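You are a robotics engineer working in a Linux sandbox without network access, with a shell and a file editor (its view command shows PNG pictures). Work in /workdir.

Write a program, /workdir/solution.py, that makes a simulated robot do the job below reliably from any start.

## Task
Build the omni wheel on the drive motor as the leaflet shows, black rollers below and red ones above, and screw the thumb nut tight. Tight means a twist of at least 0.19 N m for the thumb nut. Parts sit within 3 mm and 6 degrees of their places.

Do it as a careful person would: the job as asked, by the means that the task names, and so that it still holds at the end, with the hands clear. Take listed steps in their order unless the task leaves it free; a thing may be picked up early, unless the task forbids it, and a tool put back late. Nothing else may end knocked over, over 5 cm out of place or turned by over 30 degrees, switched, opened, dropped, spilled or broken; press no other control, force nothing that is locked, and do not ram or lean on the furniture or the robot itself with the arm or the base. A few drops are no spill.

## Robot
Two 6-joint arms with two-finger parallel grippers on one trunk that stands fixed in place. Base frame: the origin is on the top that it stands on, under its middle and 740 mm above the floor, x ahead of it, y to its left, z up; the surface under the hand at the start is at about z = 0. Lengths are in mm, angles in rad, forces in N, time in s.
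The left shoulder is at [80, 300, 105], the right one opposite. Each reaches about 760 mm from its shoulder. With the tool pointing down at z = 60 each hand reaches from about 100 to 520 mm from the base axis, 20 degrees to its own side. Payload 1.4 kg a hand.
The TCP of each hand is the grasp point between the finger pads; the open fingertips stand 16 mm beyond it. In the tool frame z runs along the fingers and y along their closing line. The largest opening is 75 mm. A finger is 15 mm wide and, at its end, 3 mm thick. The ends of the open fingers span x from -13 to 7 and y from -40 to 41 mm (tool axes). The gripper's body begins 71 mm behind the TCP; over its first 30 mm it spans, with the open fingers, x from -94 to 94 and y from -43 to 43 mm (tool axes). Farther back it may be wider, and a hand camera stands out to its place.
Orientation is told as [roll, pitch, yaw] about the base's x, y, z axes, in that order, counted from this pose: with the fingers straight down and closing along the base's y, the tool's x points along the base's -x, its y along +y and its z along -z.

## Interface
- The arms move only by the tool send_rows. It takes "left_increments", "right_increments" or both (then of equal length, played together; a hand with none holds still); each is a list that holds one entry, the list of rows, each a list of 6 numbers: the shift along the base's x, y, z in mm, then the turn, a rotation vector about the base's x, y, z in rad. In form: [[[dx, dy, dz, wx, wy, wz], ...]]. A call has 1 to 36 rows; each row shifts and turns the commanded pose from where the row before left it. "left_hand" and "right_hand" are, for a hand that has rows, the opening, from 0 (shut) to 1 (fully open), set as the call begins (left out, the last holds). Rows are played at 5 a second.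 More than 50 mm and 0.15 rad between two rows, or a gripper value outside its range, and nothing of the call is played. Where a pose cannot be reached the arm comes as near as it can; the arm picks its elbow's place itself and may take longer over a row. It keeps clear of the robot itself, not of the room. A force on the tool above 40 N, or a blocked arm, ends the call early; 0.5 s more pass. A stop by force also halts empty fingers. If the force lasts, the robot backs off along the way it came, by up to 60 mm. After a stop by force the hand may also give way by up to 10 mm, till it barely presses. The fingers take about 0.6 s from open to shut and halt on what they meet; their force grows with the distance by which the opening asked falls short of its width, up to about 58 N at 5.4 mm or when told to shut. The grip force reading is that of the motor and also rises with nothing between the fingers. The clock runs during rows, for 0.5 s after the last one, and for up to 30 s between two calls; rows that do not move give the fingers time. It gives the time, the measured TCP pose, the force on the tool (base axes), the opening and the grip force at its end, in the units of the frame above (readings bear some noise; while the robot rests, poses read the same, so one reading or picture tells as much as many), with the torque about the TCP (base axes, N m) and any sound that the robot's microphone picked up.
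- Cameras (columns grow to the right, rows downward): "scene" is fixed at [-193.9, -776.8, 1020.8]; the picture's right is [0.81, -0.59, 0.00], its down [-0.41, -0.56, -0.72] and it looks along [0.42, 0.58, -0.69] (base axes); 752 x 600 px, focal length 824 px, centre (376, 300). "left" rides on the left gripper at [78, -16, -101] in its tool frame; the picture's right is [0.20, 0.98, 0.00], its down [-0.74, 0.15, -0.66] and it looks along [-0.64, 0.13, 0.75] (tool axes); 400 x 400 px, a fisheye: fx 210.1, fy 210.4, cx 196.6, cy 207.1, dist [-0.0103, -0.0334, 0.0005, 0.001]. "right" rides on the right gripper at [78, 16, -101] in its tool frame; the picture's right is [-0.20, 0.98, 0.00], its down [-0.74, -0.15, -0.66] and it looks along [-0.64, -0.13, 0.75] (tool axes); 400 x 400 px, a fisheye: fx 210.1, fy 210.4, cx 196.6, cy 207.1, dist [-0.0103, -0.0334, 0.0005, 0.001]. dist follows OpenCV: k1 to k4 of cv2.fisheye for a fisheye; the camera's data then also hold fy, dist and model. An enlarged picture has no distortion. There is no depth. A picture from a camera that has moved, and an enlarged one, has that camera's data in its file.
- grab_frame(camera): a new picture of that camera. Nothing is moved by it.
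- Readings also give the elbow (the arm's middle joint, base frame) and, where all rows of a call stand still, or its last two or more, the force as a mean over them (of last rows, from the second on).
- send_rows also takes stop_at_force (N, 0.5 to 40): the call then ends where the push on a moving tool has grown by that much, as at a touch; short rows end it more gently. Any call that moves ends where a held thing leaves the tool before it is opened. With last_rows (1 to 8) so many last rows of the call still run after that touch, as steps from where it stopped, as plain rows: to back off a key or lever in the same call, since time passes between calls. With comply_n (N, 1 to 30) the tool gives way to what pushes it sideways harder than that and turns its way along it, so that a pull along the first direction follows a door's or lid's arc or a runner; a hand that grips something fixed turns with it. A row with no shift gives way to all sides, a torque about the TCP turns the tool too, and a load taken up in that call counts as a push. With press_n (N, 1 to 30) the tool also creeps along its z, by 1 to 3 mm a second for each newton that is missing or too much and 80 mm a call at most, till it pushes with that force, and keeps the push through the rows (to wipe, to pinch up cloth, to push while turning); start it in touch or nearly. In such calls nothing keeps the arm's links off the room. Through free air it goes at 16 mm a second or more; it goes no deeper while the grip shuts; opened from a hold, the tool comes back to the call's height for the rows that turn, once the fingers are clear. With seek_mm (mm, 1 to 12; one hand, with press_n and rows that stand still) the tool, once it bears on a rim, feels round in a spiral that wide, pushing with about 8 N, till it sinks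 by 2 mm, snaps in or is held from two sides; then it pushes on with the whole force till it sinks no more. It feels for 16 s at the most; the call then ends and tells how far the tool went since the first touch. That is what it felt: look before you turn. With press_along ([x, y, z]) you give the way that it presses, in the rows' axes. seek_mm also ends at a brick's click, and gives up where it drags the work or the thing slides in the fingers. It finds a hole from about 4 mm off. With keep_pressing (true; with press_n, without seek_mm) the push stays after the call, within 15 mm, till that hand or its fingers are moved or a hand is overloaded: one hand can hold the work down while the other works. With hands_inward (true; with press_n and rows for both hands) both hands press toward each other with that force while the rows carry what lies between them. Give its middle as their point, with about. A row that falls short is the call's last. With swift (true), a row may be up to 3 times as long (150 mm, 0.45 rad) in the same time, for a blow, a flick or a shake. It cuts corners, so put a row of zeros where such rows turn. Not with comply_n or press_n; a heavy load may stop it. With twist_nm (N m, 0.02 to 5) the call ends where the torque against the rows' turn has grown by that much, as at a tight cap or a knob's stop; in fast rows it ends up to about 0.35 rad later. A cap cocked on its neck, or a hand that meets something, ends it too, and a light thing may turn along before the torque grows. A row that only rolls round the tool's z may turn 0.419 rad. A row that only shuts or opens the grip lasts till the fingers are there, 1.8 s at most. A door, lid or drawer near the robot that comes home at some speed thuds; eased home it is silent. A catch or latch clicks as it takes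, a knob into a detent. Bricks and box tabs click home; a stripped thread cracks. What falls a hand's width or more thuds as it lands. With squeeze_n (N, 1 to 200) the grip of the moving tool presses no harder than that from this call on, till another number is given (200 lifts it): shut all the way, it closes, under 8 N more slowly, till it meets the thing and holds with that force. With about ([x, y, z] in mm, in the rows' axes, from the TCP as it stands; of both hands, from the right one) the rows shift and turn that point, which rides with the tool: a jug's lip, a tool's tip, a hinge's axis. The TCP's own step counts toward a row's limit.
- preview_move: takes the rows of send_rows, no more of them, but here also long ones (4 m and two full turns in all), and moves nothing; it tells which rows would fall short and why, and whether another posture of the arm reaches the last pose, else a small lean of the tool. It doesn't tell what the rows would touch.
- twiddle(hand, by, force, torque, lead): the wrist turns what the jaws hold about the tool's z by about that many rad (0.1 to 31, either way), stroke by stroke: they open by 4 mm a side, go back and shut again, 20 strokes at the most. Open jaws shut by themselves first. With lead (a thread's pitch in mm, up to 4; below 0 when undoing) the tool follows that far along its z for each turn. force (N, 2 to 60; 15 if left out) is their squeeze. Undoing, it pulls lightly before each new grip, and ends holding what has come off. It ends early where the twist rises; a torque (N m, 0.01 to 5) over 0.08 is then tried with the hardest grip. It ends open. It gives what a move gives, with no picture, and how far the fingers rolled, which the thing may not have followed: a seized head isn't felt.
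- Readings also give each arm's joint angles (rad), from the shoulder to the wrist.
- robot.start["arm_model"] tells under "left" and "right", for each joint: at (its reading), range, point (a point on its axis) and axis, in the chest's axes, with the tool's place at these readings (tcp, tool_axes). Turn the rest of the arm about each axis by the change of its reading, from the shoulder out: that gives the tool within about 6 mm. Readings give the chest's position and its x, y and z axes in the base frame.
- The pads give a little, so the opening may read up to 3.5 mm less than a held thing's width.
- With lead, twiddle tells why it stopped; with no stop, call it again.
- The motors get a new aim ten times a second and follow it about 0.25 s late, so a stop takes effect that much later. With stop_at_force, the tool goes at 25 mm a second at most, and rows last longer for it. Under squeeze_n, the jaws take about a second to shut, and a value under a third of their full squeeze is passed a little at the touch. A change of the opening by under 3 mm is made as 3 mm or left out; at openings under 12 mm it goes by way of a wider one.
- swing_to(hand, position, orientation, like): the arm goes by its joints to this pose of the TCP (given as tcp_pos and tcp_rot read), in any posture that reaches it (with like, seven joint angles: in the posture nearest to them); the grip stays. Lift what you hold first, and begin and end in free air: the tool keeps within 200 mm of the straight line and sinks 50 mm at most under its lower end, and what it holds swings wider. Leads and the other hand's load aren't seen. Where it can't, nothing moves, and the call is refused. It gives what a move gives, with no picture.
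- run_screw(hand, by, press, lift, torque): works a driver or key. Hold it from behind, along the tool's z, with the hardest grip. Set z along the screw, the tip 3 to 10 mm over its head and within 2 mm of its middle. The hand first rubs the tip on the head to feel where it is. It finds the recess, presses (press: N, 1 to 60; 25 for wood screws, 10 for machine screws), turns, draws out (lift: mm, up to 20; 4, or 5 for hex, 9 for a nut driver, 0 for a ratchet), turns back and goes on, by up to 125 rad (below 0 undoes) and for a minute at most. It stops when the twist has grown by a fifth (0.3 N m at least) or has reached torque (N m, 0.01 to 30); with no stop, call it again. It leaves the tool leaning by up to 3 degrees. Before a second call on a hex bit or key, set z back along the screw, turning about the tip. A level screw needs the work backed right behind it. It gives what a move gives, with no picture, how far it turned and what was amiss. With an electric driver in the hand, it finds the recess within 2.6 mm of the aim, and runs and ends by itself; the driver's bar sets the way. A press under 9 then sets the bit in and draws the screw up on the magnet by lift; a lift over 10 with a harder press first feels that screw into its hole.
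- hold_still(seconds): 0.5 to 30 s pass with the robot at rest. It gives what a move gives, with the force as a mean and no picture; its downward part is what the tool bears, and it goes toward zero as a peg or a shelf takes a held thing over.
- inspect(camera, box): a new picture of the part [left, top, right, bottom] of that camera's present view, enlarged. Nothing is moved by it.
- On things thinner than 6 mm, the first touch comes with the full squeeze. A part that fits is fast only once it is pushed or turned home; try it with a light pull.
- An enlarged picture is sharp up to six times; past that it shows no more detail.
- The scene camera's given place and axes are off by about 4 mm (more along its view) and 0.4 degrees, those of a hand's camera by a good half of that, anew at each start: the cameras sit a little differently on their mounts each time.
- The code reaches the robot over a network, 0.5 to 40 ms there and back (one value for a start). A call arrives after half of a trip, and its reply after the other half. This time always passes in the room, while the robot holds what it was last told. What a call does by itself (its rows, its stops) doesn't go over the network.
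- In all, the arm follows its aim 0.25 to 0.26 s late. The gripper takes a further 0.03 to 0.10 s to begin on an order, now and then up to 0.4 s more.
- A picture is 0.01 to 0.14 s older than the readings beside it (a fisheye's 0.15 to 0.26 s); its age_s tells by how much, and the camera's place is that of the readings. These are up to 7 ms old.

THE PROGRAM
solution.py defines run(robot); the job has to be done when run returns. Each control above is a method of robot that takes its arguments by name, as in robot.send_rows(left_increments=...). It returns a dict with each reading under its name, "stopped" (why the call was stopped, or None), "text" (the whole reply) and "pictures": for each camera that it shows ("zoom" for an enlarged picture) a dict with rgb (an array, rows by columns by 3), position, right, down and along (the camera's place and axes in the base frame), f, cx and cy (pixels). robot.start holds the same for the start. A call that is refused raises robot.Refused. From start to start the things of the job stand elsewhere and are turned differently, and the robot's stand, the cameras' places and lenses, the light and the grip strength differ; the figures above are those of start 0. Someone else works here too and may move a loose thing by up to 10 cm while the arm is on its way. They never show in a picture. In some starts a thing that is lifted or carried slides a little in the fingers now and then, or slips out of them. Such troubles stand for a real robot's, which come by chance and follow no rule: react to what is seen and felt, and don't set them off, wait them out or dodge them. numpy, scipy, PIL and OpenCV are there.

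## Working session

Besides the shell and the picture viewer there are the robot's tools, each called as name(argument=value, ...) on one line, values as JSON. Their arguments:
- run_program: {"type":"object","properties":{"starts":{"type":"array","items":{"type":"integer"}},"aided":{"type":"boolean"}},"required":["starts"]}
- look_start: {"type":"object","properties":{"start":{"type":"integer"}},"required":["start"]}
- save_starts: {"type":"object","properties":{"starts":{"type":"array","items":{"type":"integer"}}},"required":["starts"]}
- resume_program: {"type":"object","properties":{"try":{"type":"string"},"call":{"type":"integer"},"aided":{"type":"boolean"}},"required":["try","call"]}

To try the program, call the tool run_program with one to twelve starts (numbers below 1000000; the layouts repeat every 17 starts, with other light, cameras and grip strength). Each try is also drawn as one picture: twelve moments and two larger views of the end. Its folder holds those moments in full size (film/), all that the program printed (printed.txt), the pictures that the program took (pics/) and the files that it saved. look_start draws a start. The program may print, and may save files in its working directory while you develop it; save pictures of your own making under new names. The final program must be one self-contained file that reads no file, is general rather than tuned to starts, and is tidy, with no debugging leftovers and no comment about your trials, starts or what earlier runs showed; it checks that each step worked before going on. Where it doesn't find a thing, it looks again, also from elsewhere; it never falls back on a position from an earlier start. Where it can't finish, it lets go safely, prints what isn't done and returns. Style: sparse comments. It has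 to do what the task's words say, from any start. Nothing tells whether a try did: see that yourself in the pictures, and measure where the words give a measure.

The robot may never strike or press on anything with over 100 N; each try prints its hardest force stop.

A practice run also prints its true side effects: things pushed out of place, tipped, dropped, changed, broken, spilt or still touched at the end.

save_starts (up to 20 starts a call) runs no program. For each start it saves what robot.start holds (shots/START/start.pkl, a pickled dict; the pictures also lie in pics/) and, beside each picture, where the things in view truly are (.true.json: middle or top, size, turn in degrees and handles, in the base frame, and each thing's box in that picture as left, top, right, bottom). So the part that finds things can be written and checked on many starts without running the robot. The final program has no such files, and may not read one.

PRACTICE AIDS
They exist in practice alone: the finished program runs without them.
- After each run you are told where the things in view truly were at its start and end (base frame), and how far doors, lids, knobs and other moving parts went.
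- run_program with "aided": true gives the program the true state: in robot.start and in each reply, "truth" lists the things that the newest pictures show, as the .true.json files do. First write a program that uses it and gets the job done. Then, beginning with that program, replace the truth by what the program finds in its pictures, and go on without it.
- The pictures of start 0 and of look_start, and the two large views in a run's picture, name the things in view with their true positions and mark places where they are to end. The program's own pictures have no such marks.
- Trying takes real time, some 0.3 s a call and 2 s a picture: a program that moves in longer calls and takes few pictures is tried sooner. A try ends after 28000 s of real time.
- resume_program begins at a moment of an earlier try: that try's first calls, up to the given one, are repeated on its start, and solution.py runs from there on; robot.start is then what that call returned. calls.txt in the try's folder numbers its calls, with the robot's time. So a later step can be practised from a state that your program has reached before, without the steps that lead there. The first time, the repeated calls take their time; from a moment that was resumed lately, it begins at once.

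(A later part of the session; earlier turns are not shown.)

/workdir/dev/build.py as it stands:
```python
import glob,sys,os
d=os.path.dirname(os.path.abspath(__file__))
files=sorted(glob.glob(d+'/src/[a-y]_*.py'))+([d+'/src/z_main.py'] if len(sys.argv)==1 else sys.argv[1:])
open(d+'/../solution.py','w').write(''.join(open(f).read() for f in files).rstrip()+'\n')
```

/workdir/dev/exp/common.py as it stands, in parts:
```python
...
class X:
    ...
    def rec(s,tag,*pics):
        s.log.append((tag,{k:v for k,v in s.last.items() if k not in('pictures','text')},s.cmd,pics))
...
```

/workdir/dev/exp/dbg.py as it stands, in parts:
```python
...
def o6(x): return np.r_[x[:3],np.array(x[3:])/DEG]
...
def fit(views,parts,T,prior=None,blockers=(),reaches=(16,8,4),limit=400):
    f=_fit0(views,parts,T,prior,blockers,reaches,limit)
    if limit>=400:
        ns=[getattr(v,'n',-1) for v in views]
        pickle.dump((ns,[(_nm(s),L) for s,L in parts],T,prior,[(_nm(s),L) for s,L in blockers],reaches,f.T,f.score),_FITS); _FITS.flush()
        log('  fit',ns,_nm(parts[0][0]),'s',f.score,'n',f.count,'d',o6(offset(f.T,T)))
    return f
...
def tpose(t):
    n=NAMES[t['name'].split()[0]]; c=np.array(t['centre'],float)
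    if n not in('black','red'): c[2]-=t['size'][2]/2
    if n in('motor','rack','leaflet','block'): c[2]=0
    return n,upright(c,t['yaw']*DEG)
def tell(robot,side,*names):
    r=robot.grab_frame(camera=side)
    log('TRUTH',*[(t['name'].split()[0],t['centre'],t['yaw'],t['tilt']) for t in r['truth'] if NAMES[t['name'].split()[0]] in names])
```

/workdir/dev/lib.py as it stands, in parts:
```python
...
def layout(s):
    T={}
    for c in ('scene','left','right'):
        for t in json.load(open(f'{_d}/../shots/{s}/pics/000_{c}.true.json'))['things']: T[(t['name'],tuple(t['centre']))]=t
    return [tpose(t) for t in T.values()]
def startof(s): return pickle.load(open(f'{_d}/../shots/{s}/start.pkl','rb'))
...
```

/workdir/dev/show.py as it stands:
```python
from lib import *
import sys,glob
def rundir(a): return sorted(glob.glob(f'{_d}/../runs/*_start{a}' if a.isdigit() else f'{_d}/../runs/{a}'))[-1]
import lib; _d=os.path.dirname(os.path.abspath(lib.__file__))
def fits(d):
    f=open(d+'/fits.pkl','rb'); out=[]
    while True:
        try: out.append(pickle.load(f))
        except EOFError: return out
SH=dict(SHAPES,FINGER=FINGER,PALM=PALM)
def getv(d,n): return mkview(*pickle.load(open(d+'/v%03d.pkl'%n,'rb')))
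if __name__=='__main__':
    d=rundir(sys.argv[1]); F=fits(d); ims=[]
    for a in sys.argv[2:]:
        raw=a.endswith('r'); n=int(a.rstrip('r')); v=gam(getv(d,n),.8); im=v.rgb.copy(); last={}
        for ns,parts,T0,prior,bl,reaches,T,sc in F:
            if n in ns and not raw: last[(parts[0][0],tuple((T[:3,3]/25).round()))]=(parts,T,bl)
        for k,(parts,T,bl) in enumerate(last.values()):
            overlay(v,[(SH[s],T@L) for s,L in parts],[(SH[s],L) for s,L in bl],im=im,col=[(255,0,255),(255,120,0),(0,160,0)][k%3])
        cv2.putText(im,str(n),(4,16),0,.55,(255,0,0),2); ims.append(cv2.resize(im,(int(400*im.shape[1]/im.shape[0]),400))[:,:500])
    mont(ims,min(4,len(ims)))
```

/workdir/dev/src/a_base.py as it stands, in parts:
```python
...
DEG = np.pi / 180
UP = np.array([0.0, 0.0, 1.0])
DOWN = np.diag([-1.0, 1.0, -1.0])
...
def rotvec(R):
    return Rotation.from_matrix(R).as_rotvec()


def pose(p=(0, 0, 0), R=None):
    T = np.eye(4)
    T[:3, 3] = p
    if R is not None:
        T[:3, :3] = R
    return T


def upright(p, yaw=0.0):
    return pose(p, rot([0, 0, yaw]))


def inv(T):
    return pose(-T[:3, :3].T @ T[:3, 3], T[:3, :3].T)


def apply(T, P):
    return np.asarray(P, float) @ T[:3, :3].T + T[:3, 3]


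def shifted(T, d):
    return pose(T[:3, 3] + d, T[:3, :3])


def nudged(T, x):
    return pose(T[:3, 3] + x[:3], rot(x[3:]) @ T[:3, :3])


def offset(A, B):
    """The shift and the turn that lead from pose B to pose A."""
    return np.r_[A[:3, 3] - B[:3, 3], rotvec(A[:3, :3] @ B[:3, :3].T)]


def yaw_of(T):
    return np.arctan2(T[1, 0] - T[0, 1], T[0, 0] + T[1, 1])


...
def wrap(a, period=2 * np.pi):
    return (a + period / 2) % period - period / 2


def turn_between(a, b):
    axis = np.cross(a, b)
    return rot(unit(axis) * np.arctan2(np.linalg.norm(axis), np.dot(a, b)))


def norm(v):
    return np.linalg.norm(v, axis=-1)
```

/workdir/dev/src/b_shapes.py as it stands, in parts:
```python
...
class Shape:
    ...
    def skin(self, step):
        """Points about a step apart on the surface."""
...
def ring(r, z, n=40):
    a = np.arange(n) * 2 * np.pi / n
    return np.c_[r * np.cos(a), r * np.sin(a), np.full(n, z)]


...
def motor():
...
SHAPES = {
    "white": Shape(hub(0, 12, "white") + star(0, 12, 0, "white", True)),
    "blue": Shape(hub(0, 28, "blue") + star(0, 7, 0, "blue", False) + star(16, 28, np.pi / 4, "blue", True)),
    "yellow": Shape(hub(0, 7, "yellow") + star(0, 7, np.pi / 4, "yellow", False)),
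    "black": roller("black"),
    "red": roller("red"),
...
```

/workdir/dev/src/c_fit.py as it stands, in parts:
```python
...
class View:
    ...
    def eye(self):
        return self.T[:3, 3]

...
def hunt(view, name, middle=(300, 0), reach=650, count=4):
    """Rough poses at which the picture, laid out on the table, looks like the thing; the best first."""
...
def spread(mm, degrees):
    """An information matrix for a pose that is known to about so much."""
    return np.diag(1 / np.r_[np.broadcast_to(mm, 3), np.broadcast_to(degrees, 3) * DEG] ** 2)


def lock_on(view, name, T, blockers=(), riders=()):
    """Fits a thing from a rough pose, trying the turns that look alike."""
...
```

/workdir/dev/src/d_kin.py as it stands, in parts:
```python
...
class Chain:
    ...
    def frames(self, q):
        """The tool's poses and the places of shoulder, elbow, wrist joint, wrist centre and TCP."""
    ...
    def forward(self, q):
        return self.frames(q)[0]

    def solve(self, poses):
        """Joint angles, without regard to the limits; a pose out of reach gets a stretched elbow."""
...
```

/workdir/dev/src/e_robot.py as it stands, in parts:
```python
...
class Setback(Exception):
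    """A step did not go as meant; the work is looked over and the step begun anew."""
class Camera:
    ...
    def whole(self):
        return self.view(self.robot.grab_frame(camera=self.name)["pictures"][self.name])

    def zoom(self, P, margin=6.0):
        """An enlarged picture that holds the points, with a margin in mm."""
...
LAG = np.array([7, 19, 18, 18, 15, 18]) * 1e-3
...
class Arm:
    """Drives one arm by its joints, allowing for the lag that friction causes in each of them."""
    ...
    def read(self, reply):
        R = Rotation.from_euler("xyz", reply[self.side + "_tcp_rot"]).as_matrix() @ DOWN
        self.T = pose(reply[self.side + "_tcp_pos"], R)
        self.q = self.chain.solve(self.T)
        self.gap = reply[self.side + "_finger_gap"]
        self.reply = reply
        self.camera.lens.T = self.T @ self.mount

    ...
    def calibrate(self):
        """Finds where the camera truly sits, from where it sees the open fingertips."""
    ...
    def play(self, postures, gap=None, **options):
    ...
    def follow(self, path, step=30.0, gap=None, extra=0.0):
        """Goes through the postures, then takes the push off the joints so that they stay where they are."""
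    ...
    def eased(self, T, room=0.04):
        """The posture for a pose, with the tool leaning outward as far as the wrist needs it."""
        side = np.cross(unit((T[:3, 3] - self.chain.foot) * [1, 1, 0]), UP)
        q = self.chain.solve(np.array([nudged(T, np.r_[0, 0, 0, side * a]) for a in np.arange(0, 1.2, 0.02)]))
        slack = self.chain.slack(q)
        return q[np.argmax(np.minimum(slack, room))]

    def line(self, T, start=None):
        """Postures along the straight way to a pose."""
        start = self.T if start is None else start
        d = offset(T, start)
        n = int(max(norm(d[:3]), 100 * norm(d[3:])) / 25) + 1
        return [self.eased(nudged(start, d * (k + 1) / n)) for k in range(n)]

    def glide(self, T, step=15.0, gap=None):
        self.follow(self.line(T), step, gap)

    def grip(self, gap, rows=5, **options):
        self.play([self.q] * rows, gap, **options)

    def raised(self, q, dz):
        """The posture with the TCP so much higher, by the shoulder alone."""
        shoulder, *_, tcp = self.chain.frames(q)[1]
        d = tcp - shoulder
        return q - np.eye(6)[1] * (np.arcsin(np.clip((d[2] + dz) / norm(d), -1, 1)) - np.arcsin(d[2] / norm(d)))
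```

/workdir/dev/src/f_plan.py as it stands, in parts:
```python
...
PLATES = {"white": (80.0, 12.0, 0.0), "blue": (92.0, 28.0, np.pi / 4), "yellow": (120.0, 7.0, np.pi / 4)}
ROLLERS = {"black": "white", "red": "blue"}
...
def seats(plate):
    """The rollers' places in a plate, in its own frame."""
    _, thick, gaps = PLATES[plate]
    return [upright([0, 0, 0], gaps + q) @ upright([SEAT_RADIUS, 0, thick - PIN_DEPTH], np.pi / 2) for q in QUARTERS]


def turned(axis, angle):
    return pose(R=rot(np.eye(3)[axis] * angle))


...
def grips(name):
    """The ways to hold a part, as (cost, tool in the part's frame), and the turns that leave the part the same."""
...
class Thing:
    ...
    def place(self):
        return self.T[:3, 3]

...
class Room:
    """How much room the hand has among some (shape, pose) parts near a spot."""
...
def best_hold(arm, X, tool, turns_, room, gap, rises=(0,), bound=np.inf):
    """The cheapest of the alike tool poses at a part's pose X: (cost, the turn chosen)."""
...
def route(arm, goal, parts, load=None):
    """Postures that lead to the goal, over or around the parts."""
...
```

```bash
cd /workdir/dev
cat exp/common.py; cat > /tmp/a.py <<'E'
import sys; sys.path.insert(0,'/workdir/dev')
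from show import *
for s in range(17):
    L=layout(s); R=[T for n,T in L if n=='rack']; M=[T for n,T in L if n=='motor'][0]
    print(s,'motor',M[:2,3],round(yaw_of(M)/DEG),'rack',R and R[0][:2,3],R and round(yaw_of(R[0])/DEG),[(n[0],)+tuple(apply(inv(R[0]),T[:3,3])[:2].round().astype(int).tolist()) for n,T in L if n in('red','black')][::3] if R else '', 'nut',[T[:2,3] for n,T in L if n=='nut'])
class R: start=startof(0)
a=Arm(R,'left'); print(a.chain.low,a.chain.high,a.chain.links,a.chain.foot,a.chain.sign)
for s in ('013_start0','013_start12'):
    F=fits(rundir(s)); rec=pickle.load(open(rundir(s)+'/rec.pkl','rb'))
    R.start=startof(int(s.split('start')[1])); a=Arm(R,'left')
    q=rec[-1][3]; M=rec[-1][5]@pose(-124*UP); w=a.chain.frames(q)[1][3]
    Rr=turn_between(M[:3,2],UP); print(M[:3,3],w+Rr@(M[:3,3]-w),yaw_of(pose(R=Rr)@M)/DEG)
E
python3 /tmp/a.py
```

```text
import pickle, time
def readpose(r,h):
    return pose(r[h+'_tcp_pos'],Rotation.from_euler('xyz',r[h+'_tcp_rot']).as_matrix()@DOWN)
def PP(p,az,lean,roll=0): return pose(p,rot([0,0,az*DEG])@rot([0,-lean*DEG,0])@DOWN@rot([0,0,roll*DEG]))
class X:
    def __init__(s,robot,h):
        s.r=robot; s.h=h; s.cmd=readpose(robot.start,h); s.last=robot.start; s.log=[]
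        s.K=Chain(robot.start['arm_model'][h],pose(robot.start['chest position'])); s.fish=robot.start['pictures'][h]
        s.mount=inv(s.cmd)@View(s.fish).T
    def send(s,rows,**k):
        r=s.r.send_rows(**{s.h+'_increments':[[list(map(float,x)) for x in rows]]},**k)
        for x in rows: s.cmd=nudged(s.cmd,np.array(x,float))
        s.last=r
        if r['stopped']: print('STOP',r['stopped'])
        return r
    def goto(s,T,rest=1,step=30,**k):
        d=offset(T,s.cmd); n=int(max(norm(d[:3])/step,norm(d[3:])/.1))+1
        return s.send([d/n]*n+[np.zeros(6)]*rest,**k)
    def zoom(s,P,pad=8):
        v=View(s.fish,T=readpose(s.last,s.h)@s.mount); uv=v.project(P)
        b=np.clip(np.r_[uv.min(0)-pad,uv.max(0)+pad],0,400)
        return s.r.inspect(camera=s.h,box=[int(x) for x in b])['pictures']['zoom']
    def rec(s,tag,*pics):
        s.log.append((tag,{k:v for k,v in s.last.items() if k not in('pictures','text')},s.cmd,pics))
    def save(s): pickle.dump(s.log,open('log.pkl','wb'))
def truth(r,name): return [t for t in r['truth'] if t['name'].startswith(name)]
0 motor [306. -49.] -79 rack [ 402. -278.] -117 [('b', -46, -75), ('b', 45, 75), ('r', 45, 24)] nut [array([477.,  35.])]
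1 motor [309.  23.] 68 rack [ 320. -201.] -98 [('b', -44, -76), ('b', 45, 75), ('r', 45, 25)] nut [array([459.,  20.])]
2 motor [232.  80.] -13 rack [ 265. -158.] -86 [('b', -44, -76), ('b', 44, 75), ('r', 45, 25)] nut [array([349.,  90.])]
3 motor [ 304. -117.] 18 rack [ 258. -324.] -74 [('b', -45, -76), ('b', 44, 75), ('r', 45, 25)] nut [array([ 550., -341.])]
4 motor [318.   1.] 115 rack [ 400. -231.] -20 [('b', -45, -76), ('b', 45, 75), ('r', 45, 25)] nut [array([471., -55.])]
5 motor [ 370. -104.] -84 rack [ 304. -304.] -88 [('b', -46, -75), ('b', 46, 74), ('r', 45, 24)] nut [array([432.,  48.])]
6 motor [348.  47.] -4 rack [] []  nut [array([489., -21.])]
7 motor [322. 116.] 7 rack [ 357. -215.] -117 [('b', -45, -75), ('b', 45, 75), ('r', 45, 25)] nut [array([467.,  36.])]
8 motor [ 338. -104.] 17 rack [ 329. -337.] -105 [('b', -45, -75), ('b', 45, 74), ('r', 45, 25)] nut [array([377.,  34.])]
9 motor [364.  22.] -72 rack [ 339. -250.] -57 [('b', -45, -75), ('b', 45, 75), ('r', 45, 25)] nut [array([485.,  40.])]
10 motor [481.  47.] 103 rack [ 205. -112.] -166 [('b', -46, -75), ('b', 45, 75), ('r', 45, 25)] nut [array([ 536., -201.])]
11 motor [332.  -3.] 67 rack [] []  nut [array([479., 117.])]
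12 motor [346.  -3.] 58 rack [ 375. -253.] -107 [('b', -45, -75), ('b', 45, 74), ('r', 45, 24)] nut [array([497., 109.])]
13 motor [273. -50.] 90 rack [ 313. -269.] -111 [('b', -45, -75), ('b', 44, 75), ('r', 45, 25)] nut [array([ 411., -108.])]
14 motor [289. -93.] 15 rack [ 420. -282.] -94 [('b', -45, -75), ('b', 45, 74), ('r', 45, 24)] nut [array([550.,  32.])]
15 motor [456. -13.] 49 rack [ 462. -224.] -97 [('b', -45, -76), ('b', 45, 75), ('r', 45, 25)] nut [array([278.,  35.])]
16 motor [348.  52.] 153 rack [ 364. -169.] -77 [('b', -45, -76), ('b', 45, 74), ('r', 45, 25)] nut [array([ 577., -188.])]
[-2.58 -1.54  0.03 -1.54  0.03 -2.06] [3.02 2.06 3.05 1.54 3.11 2.06] [[ 20.    -0.02 105.1 ]
 [ -0.05   0.03 264.03]
 [-59.94   0.03 244.99]
 [ -0.04  -0.03  73.92]
 [ 43.99   0.02 166.36]] [ 60.2 300.    0. ] [-1.  1.  1.  1. -1. -1.]
[303.06 -66.24   7.46] [301.31 -42.85   4.3 ] -79.42029293072754
[350.8  -11.41   4.09] [338.9    0.9    1.69] 60.595413536525044
```

View /workdir/start0/pics/000_scene.png

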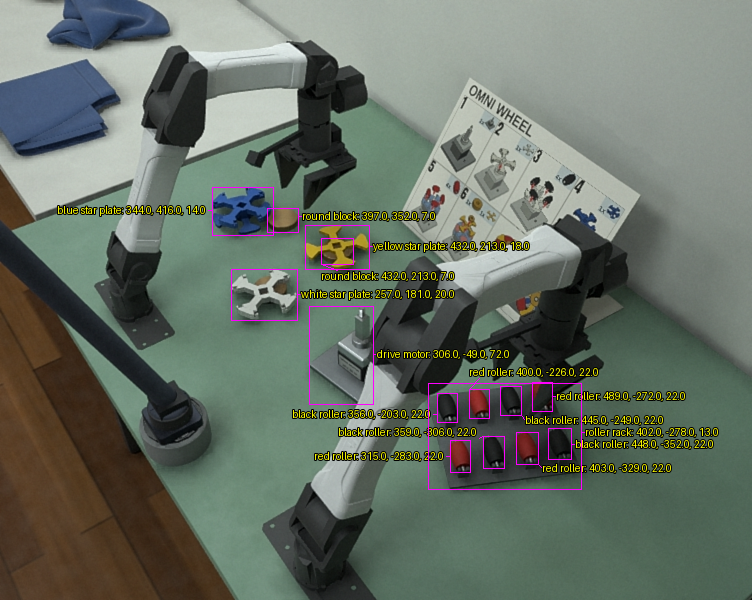

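```bash
cd /workdir/dev; python3 - <<'E'
p='src/e_robot.py'; s=open(p).read()
s+='''
    def wrist_steps(self, point, moves):
        """Turns of the three wrist joints that shift a point of the tool along x and y and turn it about z."""
        local = pose(apply(inv(self.T), point))
        here, *moved = self.chain.forward(self.q + 1e-3 * np.eye(7, 6, -1)[[0, 4, 5, 6]]) @ local
        J = np.array([offset(T, here)[[0, 1, 5]] for T in moved]) / 1e-3
        return np.asarray(moves) @ np.linalg.inv(J) @ np.eye(6)[3:]

    def steer(self, point, shift, turn=0.0):
        self.follow([self.q + self.wrist_steps(point, [shift[0], shift[1], turn])])

    def sink(self, depth, push=0.0):
        self.follow([self.raised(self.q, -depth)], 7, extra=push)

    def rock(self, point, depth, sway, twist, push=0.015):
        """Bears down lightly while the wrist sways and twists, so that the held part feels its way in."""
        t = np.arange(31) * np.pi / 5
        size = np.minimum(t / np.pi, 1) * np.minimum(t[::-1] / np.pi, 1)
        steps = self.wrist_steps(point, np.c_[sway * np.cos(t), sway * np.sin(t), twist * np.sin(0.7 * t)] * size[:, None])
        steps += LAG * np.clip(np.gradient(steps, axis=0) / 0.001, -1, 1)
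        down = self.raised(self.q, -depth) + np.eye(6)[1] * (LAG[1] + push)
        self.play([*(down + steps), down, down])
'''
open(p,'w').write(s)
E
cat > src/g_work.py <<'E'


# ---------------------------------------------------------------- handling the parts

ANCHOR = pose([0, 0, 110])
OPENING = {"white": (54, 44), "blue": (54, 44), "yellow": (54, 44), "black": (40, 36), "red": (40, 36), "nut": (54, 46)}
SQUEEZE = {"black": 22, "red": 22}


def alike(name, T, like):
    """The pose that looks the same as T and lies nearest to another."""
    if name in ROLLERS or name == "nut":
        k = 0 if name in ROLLERS else 2
        axis = T[:3, k] * np.sign(T[:3, k] @ like[:3, k])
        return pose(T[:3, 3], turn_between(like[:3, k], axis) @ like[:3, :3])
    period = np.pi / 2 if name in PLATES else np.pi
    return T @ turned(2, np.round(yaw_of(inv(T) @ like) / period) * period)


def outline(name, T):
    return apply(T, SHAPES[name].skin(15))


class Plan:
    def __init__(self, cost, arm=None, thing=None, seat=None, tool=None, at_source=None, at_seat=None):
        self.cost, self.arm, self.thing, self.seat = cost, arm, thing, seat
        self.tool, self.at_source, self.at_seat = tool, at_source, at_seat


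class Work:
    """Takes parts and fits them, watching through the hand's camera."""

    def __init__(self, robot):
        self.robot = robot
        self.arms = [Arm(robot, side) for side in ("left", "right")]
        self.arm = self.arms[0]
        self.things = [Thing("mast", np.eye(4))]
        self.wheel = [Thing("motor", np.eye(4))]
        self.motor = None
        self.load = None

    def named(self, name):
        return [t for t in self.things if t.name == name]

    def fitted(self, name):
        return [t for t in self.wheel if t.name == name]

    def wheel_parts(self, M, without=None):
        return [(t.shape, M @ t.T) for t in self.wheel if t is not without]

    def parts(self):
        return [t.part for t in self.things] + (self.wheel_parts(self.motor) if self.motor is not None else [])

    def held(self):
        return self.arm.T @ self.load.T

    def in_hand(self):
        return self.arm.parts() + ([(self.load.shape, self.held())] if self.load else [])

    def travel(self, q, gap=None):
        path = route(self.arm, q, self.parts(), self.load and self.load.part)
        self.arm.follow(path, 22 if self.load else 32, gap)

    def choose(self, name, seat, rise):
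        """The best arm, part and hold for bringing a part to a seat on the wheel."""
        ways, turns_ = grips(name)
        wide, narrow = OPENING[name]
        sources = [(t, Room(self.parts(), t.place)) for t in self.named(name)]
        room, best = Room(self.parts(), self.motor[:3, 3]), Plan(np.inf)
        for (c, tool), arm in itertools.product(sorted(ways, key=lambda w: w[0]), self.arms):
            c += arm is not self.arm
            b, at_seat = best_hold(arm, self.motor @ seat, tool, turns_, room, narrow, (0, rise), best.cost - c)
            for thing, around in sources if at_seat is not None else []:
                a, at_source = best_hold(arm, thing.T, tool, turns_, around, wide, (0, 20), best.cost - c - b)
                if at_source is not None:
                    best = Plan(a + b + c, arm, thing, seat, tool, at_source, at_seat)
        return best

    def see(self, name, T, known, others=(), reaches=(16, 8, 4)):
        """A close look at one part."""
        view = self.arm.camera.zoom(outline(name, T), 8)
        found = fit([view], [(SHAPES[name], np.eye(4))], T, (T, known), self.arm.parts() + list(others), reaches)
        found.T = alike(name, found.T, T)
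        return found

    def spot(self, name, T, riders=(), reach=130):
        """Finds a thing in the hand camera's whole view, near where it is thought to be."""
        view = self.arm.camera.whole()
        found = [lock_on(view, name, rough, self.in_hand(), riders) for rough in [T] + hunt(view, name, T[:3, 3], reach, 3)]
        best = max(found, key=lambda f: f.score * min(f.count / 40, 1) - norm(f.T[:3, 3] - T[:3, 3]) / 250)
        log('spot', name, [(round(f.score, 2), f.count, round(norm(f.T[:3, 3] - T[:3, 3]))) for f in found])
        if best.score < 0.4:
            raise Setback("the " + name + " is not where it was")
        return alike(name, best.T, T)

    def take(self, plan):
        arm, thing, name = self.arm, plan.thing, plan.thing.name
        X = thing.T @ plan.at_source
        self.travel(arm.eased(shifted(X @ plan.tool, 55 * UP)), OPENING[name][0])
        seen = self.spot(name, thing.T)
        if norm(seen[:2, 3] - thing.place[:2]) > 30:
            thing.T = upright([*seen[:2, 3], thing.place[2]], yaw_of(seen))
            raise Setback("the " + name + " has been moved")
        X = self.see(name, seen @ plan.at_source, spread(8, 5)).T
        for height in (20, 0, 0, 0, 0):
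            goal = shifted(X @ plan.tool, height * UP)
            error = offset(goal, arm.T)
            log('pick', height, o6(error))
            if norm(error[:2]) < 1.5 and abs(error[2]) < 2 and norm(error[3:]) < 3 * DEG:
                break
            arm.glide(goal)
            X = self.see(name, X, spread(4, 2)).T
        arm.grip(0, 7, squeeze_n=SQUEEZE.get(name, 200))
        log('gap', arm.gap, arm.reply[arm.side + '_grasp_force'])
        self.load = Thing(name, inv(arm.T) @ X)
        self.things.remove(thing)
        arm.glide(shifted(arm.T, 40 * UP))
        self.load.T = inv(arm.T) @ self.see(name, self.held(), spread(4, 5)).T
        log('held', o6(offset(inv(self.load.T), plan.tool)), arm.gap)

    def sight(self, Y, guide, known):
        """Sees the held part and the wheel together. Y is the motor's pose as the hand's camera has it."""
        arm, load = self.arm, self.load
        X, top = self.held(), self.wheel[-1] if guide is None else guide
        near = outline(load.name, X)
        wide = apply(Y, ring(45, 60, 8) if top.name == "motor" else ring(60, top.place[2] + 6, 12))
        views = [arm.camera.zoom(near, 8), arm.camera.zoom(np.r_[wide, [X[:3, 3]]], 6)]
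        found = fit(views, [(load.shape, np.eye(4))], X, (X, spread(2, 3)), arm.parts() + self.wheel_parts(Y), (10, 5, 3))
        load.T = inv(arm.T) @ alike(load.name, found.T, X)
        A = Y @ ANCHOR
        Y = fit(views, self.wheel_parts(inv(ANCHOR)), A, (A, known), self.in_hand()).T @ inv(ANCHOR)
        if guide is not None:
            P = Y @ guide.T
            P = fit(views, [(guide.shape, np.eye(4))], P, (P, spread(1, [0.5, 0.5, 2])),
                    self.in_hand() + self.wheel_parts(Y, guide), (6, 3)).T
            guide.T = upright(guide.place, yaw_of(inv(Y) @ P))
            Y = P @ inv(guide.T)
        return Y

    def line_up(self, Y, seat, guide, height, tolerance):
        """Brings the held part over its seat, so that the shoulder alone would lower it there."""
        arm = self.arm
        for tries in range(5):
            X, level = self.held(), turn_between(Y[:3, 2], UP)
            above = level @ (X[:3, 3] - (Y @ seat())[:3, 3])
            lowered = arm.chain.forward(arm.raised(arm.q, -above[2])) @ self.load.T
            miss = -above - (lowered[:3, 3] - X[:3, 3])
            goal = alike(self.load.name, Y @ seat(), lowered)
            turn = rotvec(goal[:3, :3] @ lowered[:3, :3].T)
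            log('line', height, 'above', above[2], 'miss', miss[:2], 'turn', turn / DEG)
            coarse = abs(above[2] - height) > 5 or norm(miss[:2]) > 6 or norm(turn[:2]) > 3 * DEG
            if not coarse and norm(miss[:2]) < tolerance and abs(turn[2]) < 1.5 * tolerance * DEG or tries == 4:
                return Y, above[2]
            if coarse:
                q = arm.chain.solve(nudged(lowered, np.r_[miss, turn]) @ inv(self.load.T))
                arm.follow([arm.raised(q, height)], 10)
            else:
                arm.steer(X[:3, 3], miss, turn[2])
            Y = self.sight(Y, guide, spread(3, 1.2))

    def bring(self, plan, seat, guide, height):
        """Carries the part over the wheel and finds the wheel there."""
        arm = self.arm
        self.travel(arm.raised(arm.chain.solve(self.motor @ seat() @ inv(self.load.T)), height))
        Y = self.spot("motor", self.motor, self.wheel_parts(np.eye(4))[1:])
        if norm(Y[:2, 3] - self.motor[:2, 3]) > 40:
            self.motor = upright(Y[:3, 3] * [1, 1, 0], yaw_of(Y))
            raise Setback("the motor has been moved")
        return self.sight(Y, guide, spread(6, 3))

    def left_to_go(self, Y, seat):
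        return apply(inv(Y), self.held()[:3, 3])[2] - seat[2, 3]

    def let_go(self, Y, seat):
        """Opens, draws the hand up, and tells where the part lies on the wheel."""
        arm, name = self.arm, self.load.name
        arm.grip(OPENING[name][1], 4)
        self.load = None
        arm.glide(shifted(arm.T, 25 * UP), 8)
        part = Thing(name, seat)
        self.wheel.append(part)
        X = Y @ seat
        views = [arm.camera.zoom(outline(name, X), 12), arm.camera.zoom(apply(Y, np.r_[ring(62, 60, 12), ring(62, 130, 12)]), 6)]
        A = Y @ ANCHOR
        Y = fit(views, self.wheel_parts(inv(ANCHOR), part), A, (A, spread(4, 1.5)), arm.parts() + [(part.shape, X)]).T @ inv(ANCHOR)
        X = Y @ seat
        found = fit(views, [(part.shape, np.eye(4))], X, (X, spread(4, 5)), arm.parts() + self.wheel_parts(Y, part))
        lies = inv(Y) @ alike(name, found.T, X)
        log('LIES', name, o6(offset(inv(seat) @ lies, np.eye(4))), found.score)
        if name in PLATES:
            part.T = upright(seat[:3, 3], yaw_of(lies))
        arm.glide(shifted(arm.T, 30 * UP))

    def fit_plate(self, plan):
        arm, name = self.arm, self.load.name
        level = PLATES[name][0]
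        guide = ([None] + [t for t in self.wheel if t.name in PLATES])[-1]
        at = lambda z: upright(z * UP, yaw_of(guide.T) if guide else 0) @ plan.at_seat
        Y = self.bring(plan, lambda: at(123), guide, 42)
        Y, above = self.line_up(Y, lambda: at(123), guide, 28, 2.0)
        Y, above = self.line_up(Y, lambda: at(123), guide, 10, 0.9)
        arm.sink(above + min(123 - level, 8), 0.005)
        for tries in range(6):
            Y = self.sight(Y, guide, spread(3, 1.2))
            left = self.left_to_go(Y, at(level))
            log('plate left', left, o6(offset(inv(Y) @ self.held(), at(level))), 'read', arm.T[2, 3], arm.reply[arm.side + '_wrist_force'])
            if left < 1.5:
                break
            if left + level < 121.5 and left > 9 and tries < 2:
                arm.follow(arm.line(shifted(arm.T, -left * UP)), 5, extra=0.003)
            else:
                arm.rock(self.held()[:3, 3], min(left, 10), 1.5, 3 * DEG)
        self.let_go(Y, upright(level * UP, wrap(yaw_of(at(level)), np.pi / 2)))

    def fit_roller(self, plan):
        arm = self.arm
        guide, = self.fitted(ROLLERS[self.load.name])
        local = inv(guide.T) @ plan.seat
        seat = lambda: guide.T @ local @ plan.at_seat
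        Y = self.bring(plan, seat, guide, 40)
        Y, above = self.line_up(Y, seat, guide, 18, 0.8)
        arm.sink(above, 0.008)
        for tries in range(4):
            Y = self.sight(Y, guide, spread(3, 1.2))
            left = self.left_to_go(Y, seat())
            log('roller left', left, o6(offset(inv(guide.T @ local) @ inv(Y) @ self.held(), plan.at_seat)), 'read', arm.T[2, 3], arm.reply[arm.side + '_wrist_force'])
            if left < 1.5 or tries == 3:
                break
            arm.rock(self.held()[:3, 3], left, 1.5 + tries, 1 * DEG)
        self.let_go(Y, guide.T @ local)

    def park(self):
        arm = self.arm
        heading = np.sign(arm.chain.foot[1]) * 55 * DEG
        self.travel(arm.eased(upright(arm.chain.foot, heading) @ pose([230, 0, 330], DOWN)))

    def use(self, arm):
        if arm is not self.arm:
            self.park()
            self.arm = arm

    def add(self, name):
        if name in PLATES:
            plan = self.choose(name, pose(PLATES[name][0] * UP), 132 - PLATES[name][0])
        else:
            plate, = self.fitted(ROLLERS[name])
            free = [plate.T @ L for L in seats(plate.name)]
            free = [L for L in free if all(norm(t.place - L[:3, 3]) > 20 for t in self.fitted(name))]
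            plan = max((self.choose(name, L, 10) for L in free), key=lambda p: p.cost)
        log('PLAN', name, plan.cost, plan.arm.side, 'pitch', np.arccos(-plan.tool[2, 2]) / DEG, plan.tool[:3, 3], plan.seat[:3, 3])
        self.use(plan.arm)
        self.take(plan)
        (self.fit_plate if name in PLATES else self.fit_roller)(plan)
E
cat > exp/e9.py <<'E'
def cheat(w,robot):
    for t in robot.start['truth']:
        n,T=tpose(t)
        if n=='motor': w.motor=T
        else: w.things.append(Thing(n,T))
    for a in w.arms: log('calib',a.calibrate(),a.camera.fix[:3,3])
    w.arm=w.arms[1]; w.park(); w.arm=w.arms[0]
def run(robot):
    w=Work(robot); cheat(w,robot)
    for name in ['white']+['black']*4+['blue']+['red']*4+['yellow']:
        for k in range(2):
            try: w.add(name); break
            except Setback as e:
                log('SETBACK',e); print(name,e)
                if w.load: return
        tell(robot,w.arm.side,name,'motor')
E
python3 build.py exp/dbg.py exp/e9.py; cat > /tmp/a.py <<'E'
import sys; sys.path.insert(0,'/workdir/dev')
from show import *
log=print
class R: start=startof(0)
w=Work(R)
for n,T in layout(0):
    if n=='motor': w.motor=T
    else: w.things.append(Thing(n,T))
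a=w.arms[1]; heading=-55*DEG; q=a.eased(upright(a.chain.foot, heading) @ pose([230, 0, 330], DOWN)); print(q,a.chain.frames(q)[1])
print(a.wrist_steps(a.T[:3,3],[[1,0,0],[0,1,0],[0,0,.01]])*1e3)
t=time.time(); p=w.choose('white',pose(80*UP),52); print(p.cost,p.arm.side,time.time()-t)
w.wheel.append(Thing('white',pose(80*UP)))
for L in seats('white'):
    t=time.time(); p=w.choose('black',pose(80*UP)@L,10); print(p.cost,p.arm.side,time.time()-t)
E
python3 /tmp/a.py
```

```text
[-0.96 -0.29  1.27  1.48  1.57  0.  ] [[  71.67 -316.39  105.1 ]
 [  27.75 -253.7   357.77]
 [ 125.11 -392.53  544.54]
 [ 151.76 -430.71  486.95]
 [ 192.12 -488.41  330.  ]]
[[  0.     0.     0.    -4.17   0.06   0.  ]
 [  0.     0.     0.    -0.04  -6.04  -0.1 ]
 [  0.     0.     0.    -0.03  -2.65 -10.05]]
0.0625 left 0.810462236404419
1.046701978012967 right 0.09776496887207031
1.0141553805916808 right 0.07615876197814941
1.0141553805916843 right 0.08111858367919922
1.008346575398703 right 0.07591724395751953
```

run_program(starts=[0,12,9,3], aided=true)

```text
start 0: the program ran to its end; ended at 634 s after 491 calls; force stops 0; side effects: none; picture: runs/014_start0/film.png
truly, at the start (base frame, mm): drive motor middle [306.0, -49.0, 72.0], turned -79.0 degrees; white star plate middle [257.0, 181.0, 20.0], turned -108.0 degrees; blue star plate middle [344.0, 416.0, 14.0], turned -60.0 degrees; yellow star plate middle [432.0, 213.0, 18.0], turned -110.0 degrees; black roller middle [356.0, -203.0, 22.0], turned -117.0 degrees; black roller middle [359.0, -306.0, 22.0], turned -117.0 degrees; black roller middle [445.0, -249.0, 22.0], turned -117.0 degrees; black roller middle [448.0, -352.0, 22.0], turned -117.0 degrees; red roller middle [315.0, -283.0, 22.0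], turned -117.0 degrees; red roller middle [400.0, -226.0, 22.0], turned -117.0 degrees; red roller middle [403.0, -329.0, 22.0], turned -117.0 degrees; red roller middle [489.0, -272.0, 22.0], turned -117.0 degrees; thumb nut middle [477.0, 35.0, 8.0], turned -148.0 degrees; roller rack middle [402.0, -278.0, 13.0], turned -117.0 degrees; round block middle [397.0, 352.0, 7.0], turned -115.0 degrees; round block middle [432.0, 213.0, 7.0], turned -110.0 degrees
truly, at the end (base frame, mm): drive motor middle [306.0, -49.0, 72.0], turned -79.0 degrees; white star plate middle [307.0, -50.0, 86.0], turned -79.0 degrees; blue star plate middle [307.0, -49.0, 106.0], turned -80.0 degrees; yellow star plate middle [307.0, -49.0, 124.0], turned -80.0 degrees; black roller middle [315.0, -95.0, 89.0], turned -169.0 degrees; black roller middle [298.0, -4.0, 89.0], turned -169.0 degrees; black roller middle [352.0, -41.0, 89.0], turned -79.0 degrees; black roller middle [262.0, -58.0, 89.0], turned -79.0 degrees; red roller middle [333.0, -11.0, 117.0], turned 146.0 degrees; red roller middle [280.0, -87.0, 117.0], turned 146.0 degrees; red roller middle [344.0, -75.0, 117.0], turned -125.0 degrees; red roller middle [269.0, -23.0, 117.0], turned -125.0 degrees; thumb nut middle [477.0, 35.0, 8.0], turned -148.0 degrees; round block middle [283.0, 192.0, 7.0], turned -118.0 degrees; roller rack middle [402.0, -278.0, 13.0], turned -117.0 degrees; round block middle [433.0, 213.0, 7.0], turned -110.0 degrees

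start 12: the program ran to its end; ended at 583 s after 439 calls; force stops 0; side effects: none; picture: runs/014_start12/film.png
truly, at the start (base frame, mm): drive motor middle [346.0, -3.0, 72.0], turned 58.0 degrees; white star plate middle [330.0, 167.0, 19.0], turned -92.0 degrees; blue star plate middle [306.0, 385.0, 24.0], turned -6.0 degrees; yellow star plate middle [470.0, 249.0, 18.0], turned -97.0 degrees; black roller middle [316.0, -188.0, 22.0], turned -107.0 degrees; black roller middle [337.0, -289.0, 22.0], turned -107.0 degrees; black roller middle [411.0, -217.0, 22.0], turned -107.0 degrees; black roller middle [433.0, -318.0, 22.0], turned -107.0 degrees; red roller middle [290.0, -274.0, 22.0], turned -107.0 degrees; red roller middle [364.0, -203.0, 22.0], turned -107.0 degrees; red roller middle [385.0, -303.0, 22.0], turned -107.0 degrees; red roller middle [459.0, -232.0, 22.0], turned -107.0 degrees; thumb nut middle [497.0, 109.0, 8.0], turned 38.0 degrees; roller rack middle [375.0, -253.0, 13.0], turned -107.0 degrees; round block middle [470.0, 249.0, 7.0], turned -97.0 degrees; round block middle [341.0, 198.0, 7.0], turned -82.0 degrees
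truly, at the end (base frame, mm): drive motor middle [346.0, -3.0, 72.0], turned 58.0 degrees; white star plate middle [346.0, -2.0, 86.0], turned -32.0 degrees; blue star plate middle [346.0, -3.0, 106.0], turned -122.0 degrees; yellow star plate middle [346.0, -3.0, 124.0], turned -122.0 degrees; black roller middle [385.0, -27.0, 89.0], turned -122.0 degrees; black roller middle [376.0, 103.0, 14.0], turned 4.0 degrees; black roller middle [321.0, -41.0, 89.0], turned 148.0 degrees; black roller middle [307.0, 22.0, 89.0], turned -122.0 degrees; red roller middle [391.0, 8.0, 117.0], turned -77.0 degrees; red roller middle [336.0, 42.0, 117.0], turned -167.0 degrees; red roller middle [302.0, -12.0, 117.0], turned -77.0 degrees; red roller middle [357.0, -48.0, 117.0], turned -167.0 degrees; thumb nut middle [497.0, 109.0, 8.0], turned 38.0 degrees; round block middle [342.0, 198.0, 7.0], turned -82.0 degrees; roller rack middle [372.0, -252.0, 13.0], turned -107.0 degrees; round block middle [471.0, 250.0, 7.0], turned -97.0 degrees

start 9: the program ran to its end; ended at 152 s after 106 calls; force stops 0; side effects: ow roller3 is still touched; picture: runs/014_start9/film.png
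truly, at the start (base frame, mm): drive motor middle [364.0, 22.0, 72.0], turned -72.0 degrees; white star plate middle [273.0, 182.0, 14.0], turned 102.0 degrees; blue star plate middle [206.0, 479.0, 14.0], turned 134.0 degrees; yellow star plate middle [433.0, 226.0, 18.0], turned -67.0 degrees; black roller middle [251.0, -253.0, 22.0], turned -57.0 degrees; black roller middle [342.0, -302.0, 22.0], turned -57.0 degrees; black roller middle [335.0, -199.0, 22.0], turned -57.0 degrees; black roller middle [426.0, -247.0, 22.0], turned -57.0 degrees; red roller middle [300.0, -329.0, 22.0], turned -57.0 degrees; red roller middle [293.0, -226.0, 22.0], turned -57.0 degrees; red roller middle [384.0, -274.0, 22.0], turned -57.0 degrees; red roller middle [377.0, -172.0, 22.0], turned -57.0 degrees; thumb nut middle [485.0, 40.0, 8.0], turned 7.0 degrees; round block middle [433.0, 226.0, 7.0], turned -67.0 degrees; roller rack middle [339.0, -250.0, 13.0], turned -57.0 degrees; round block middle [310.0, 240.0, 7.0], turned -90.0 degrees
truly, at the end (base frame, mm): drive motor middle [364.0, 22.0, 72.0], turned -72.0 degrees; white star plate middle [364.0, 22.0, 86.0], turned 21.0 degrees; blue star plate middle [206.0, 479.0, 14.0], turned 134.0 degrees; yellow star plate middle [433.0, 226.0, 18.0], turned -67.0 degrees; black roller middle [251.0, -253.0, 22.0], turned -57.0 degrees; black roller middle [342.0, -301.0, 22.0], turned -57.0 degrees; black roller middle [428.0, -113.0, 14.0], turned 157.0 degrees; black roller middle [360.0, 58.0, 109.0], turned 17.0 degrees; red roller middle [300.0, -329.0, 22.0], turned -57.0 degrees; red roller middle [293.0, -226.0, 22.0], turned -57.0 degrees; red roller middle [384.0, -274.0, 22.0], turned -57.0 degrees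; red roller middle [377.0, -172.0, 22.0], turned -57.0 degrees; thumb nut middle [485.0, 40.0, 8.0], turned 7.0 degrees; round block middle [310.0, 240.0, 7.0], turned -90.0 degrees; round block middle [433.0, 226.0, 7.0], turned -67.0 degrees; wheel leaflet middle [667.0, 83.0, 133.0], turned -84.0 degrees
black the motor is not where it was

start 3: the program ran to its end; ended at 631 s after 545 calls; force stops 0; side effects: none; picture: runs/014_start3/film.png
truly, at the start (base frame, mm): drive motor middle [304.0, -117.0, 72.0], turned 18.0 degrees; white star plate middle [299.0, 98.0, 15.0], turned 91.0 degrees; blue star plate middle [344.0, 333.0, 21.0], turned 33.0 degrees; yellow star plate middle [445.0, 77.0, 18.0], turned -97.0 degrees; black roller middle [173.0, -302.0, 22.0], turned -74.0 degrees; black roller middle [246.0, -374.0, 22.0], turned -74.0 degrees; black roller middle [269.0, -274.0, 22.0], turned -74.0 degrees; black roller middle [342.0, -346.0, 22.0], turned -74.0 degrees; red roller middle [198.0, -388.0, 22.0], turned -74.0 degrees; red roller middle [221.0, -288.0, 22.0], turned -74.0 degrees; red roller middle [294.0, -360.0, 22.0], turned -74.0 degrees; red roller middle [317.0, -260.0, 22.0], turned -74.0 degrees; thumb nut middle [550.0, -341.0, 8.0], turned -131.0 degrees; round block middle [402.0, 281.0, 7.0], turned -104.0 degrees; roller rack middle [258.0, -324.0, 13.0], turned -74.0 degrees; round block middle [330.0, 145.0, 7.0], turned -94.0 degrees
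truly, at the end (base frame, mm): drive motor middle [304.0, -116.0, 72.0], turned 18.0 degrees; white star plate middle [304.0, -117.0, 86.0], turned 108.0 degrees; blue star plate middle [304.0, -117.0, 106.0], turned -72.0 degrees; yellow star plate middle [256.0, -30.0, 11.0], turned -119.0 degrees; black roller middle [169.0, -303.0, 22.0], turned -74.0 degrees; black roller middle [242.0, -375.0, 22.0], turned -74.0 degrees; black roller middle [265.0, -275.0, 22.0], turned -74.0 degrees; black roller middle [347.0, -103.0, 89.0], turned 108.0 degrees; red roller middle [194.0, -389.0, 22.0], turned -74.0 degrees; red roller middle [201.0, -162.0, 14.0], turned 6.0 degrees; red roller middle [349.0, -142.0, 120.0], turned 68.0 degrees; red roller middle [276.0, -99.0, 121.0], turned -29.0 degrees; thumb nut middle [550.0, -341.0, 8.0], turned -131.0 degrees; roller rack middle [253.0, -326.0, 13.0], turned -74.0 degrees; round block middle [330.0, 146.0, 7.0], turned -94.0 degrees; round block middle [450.0, 69.0, 7.0], turned -100.0 degrees
```

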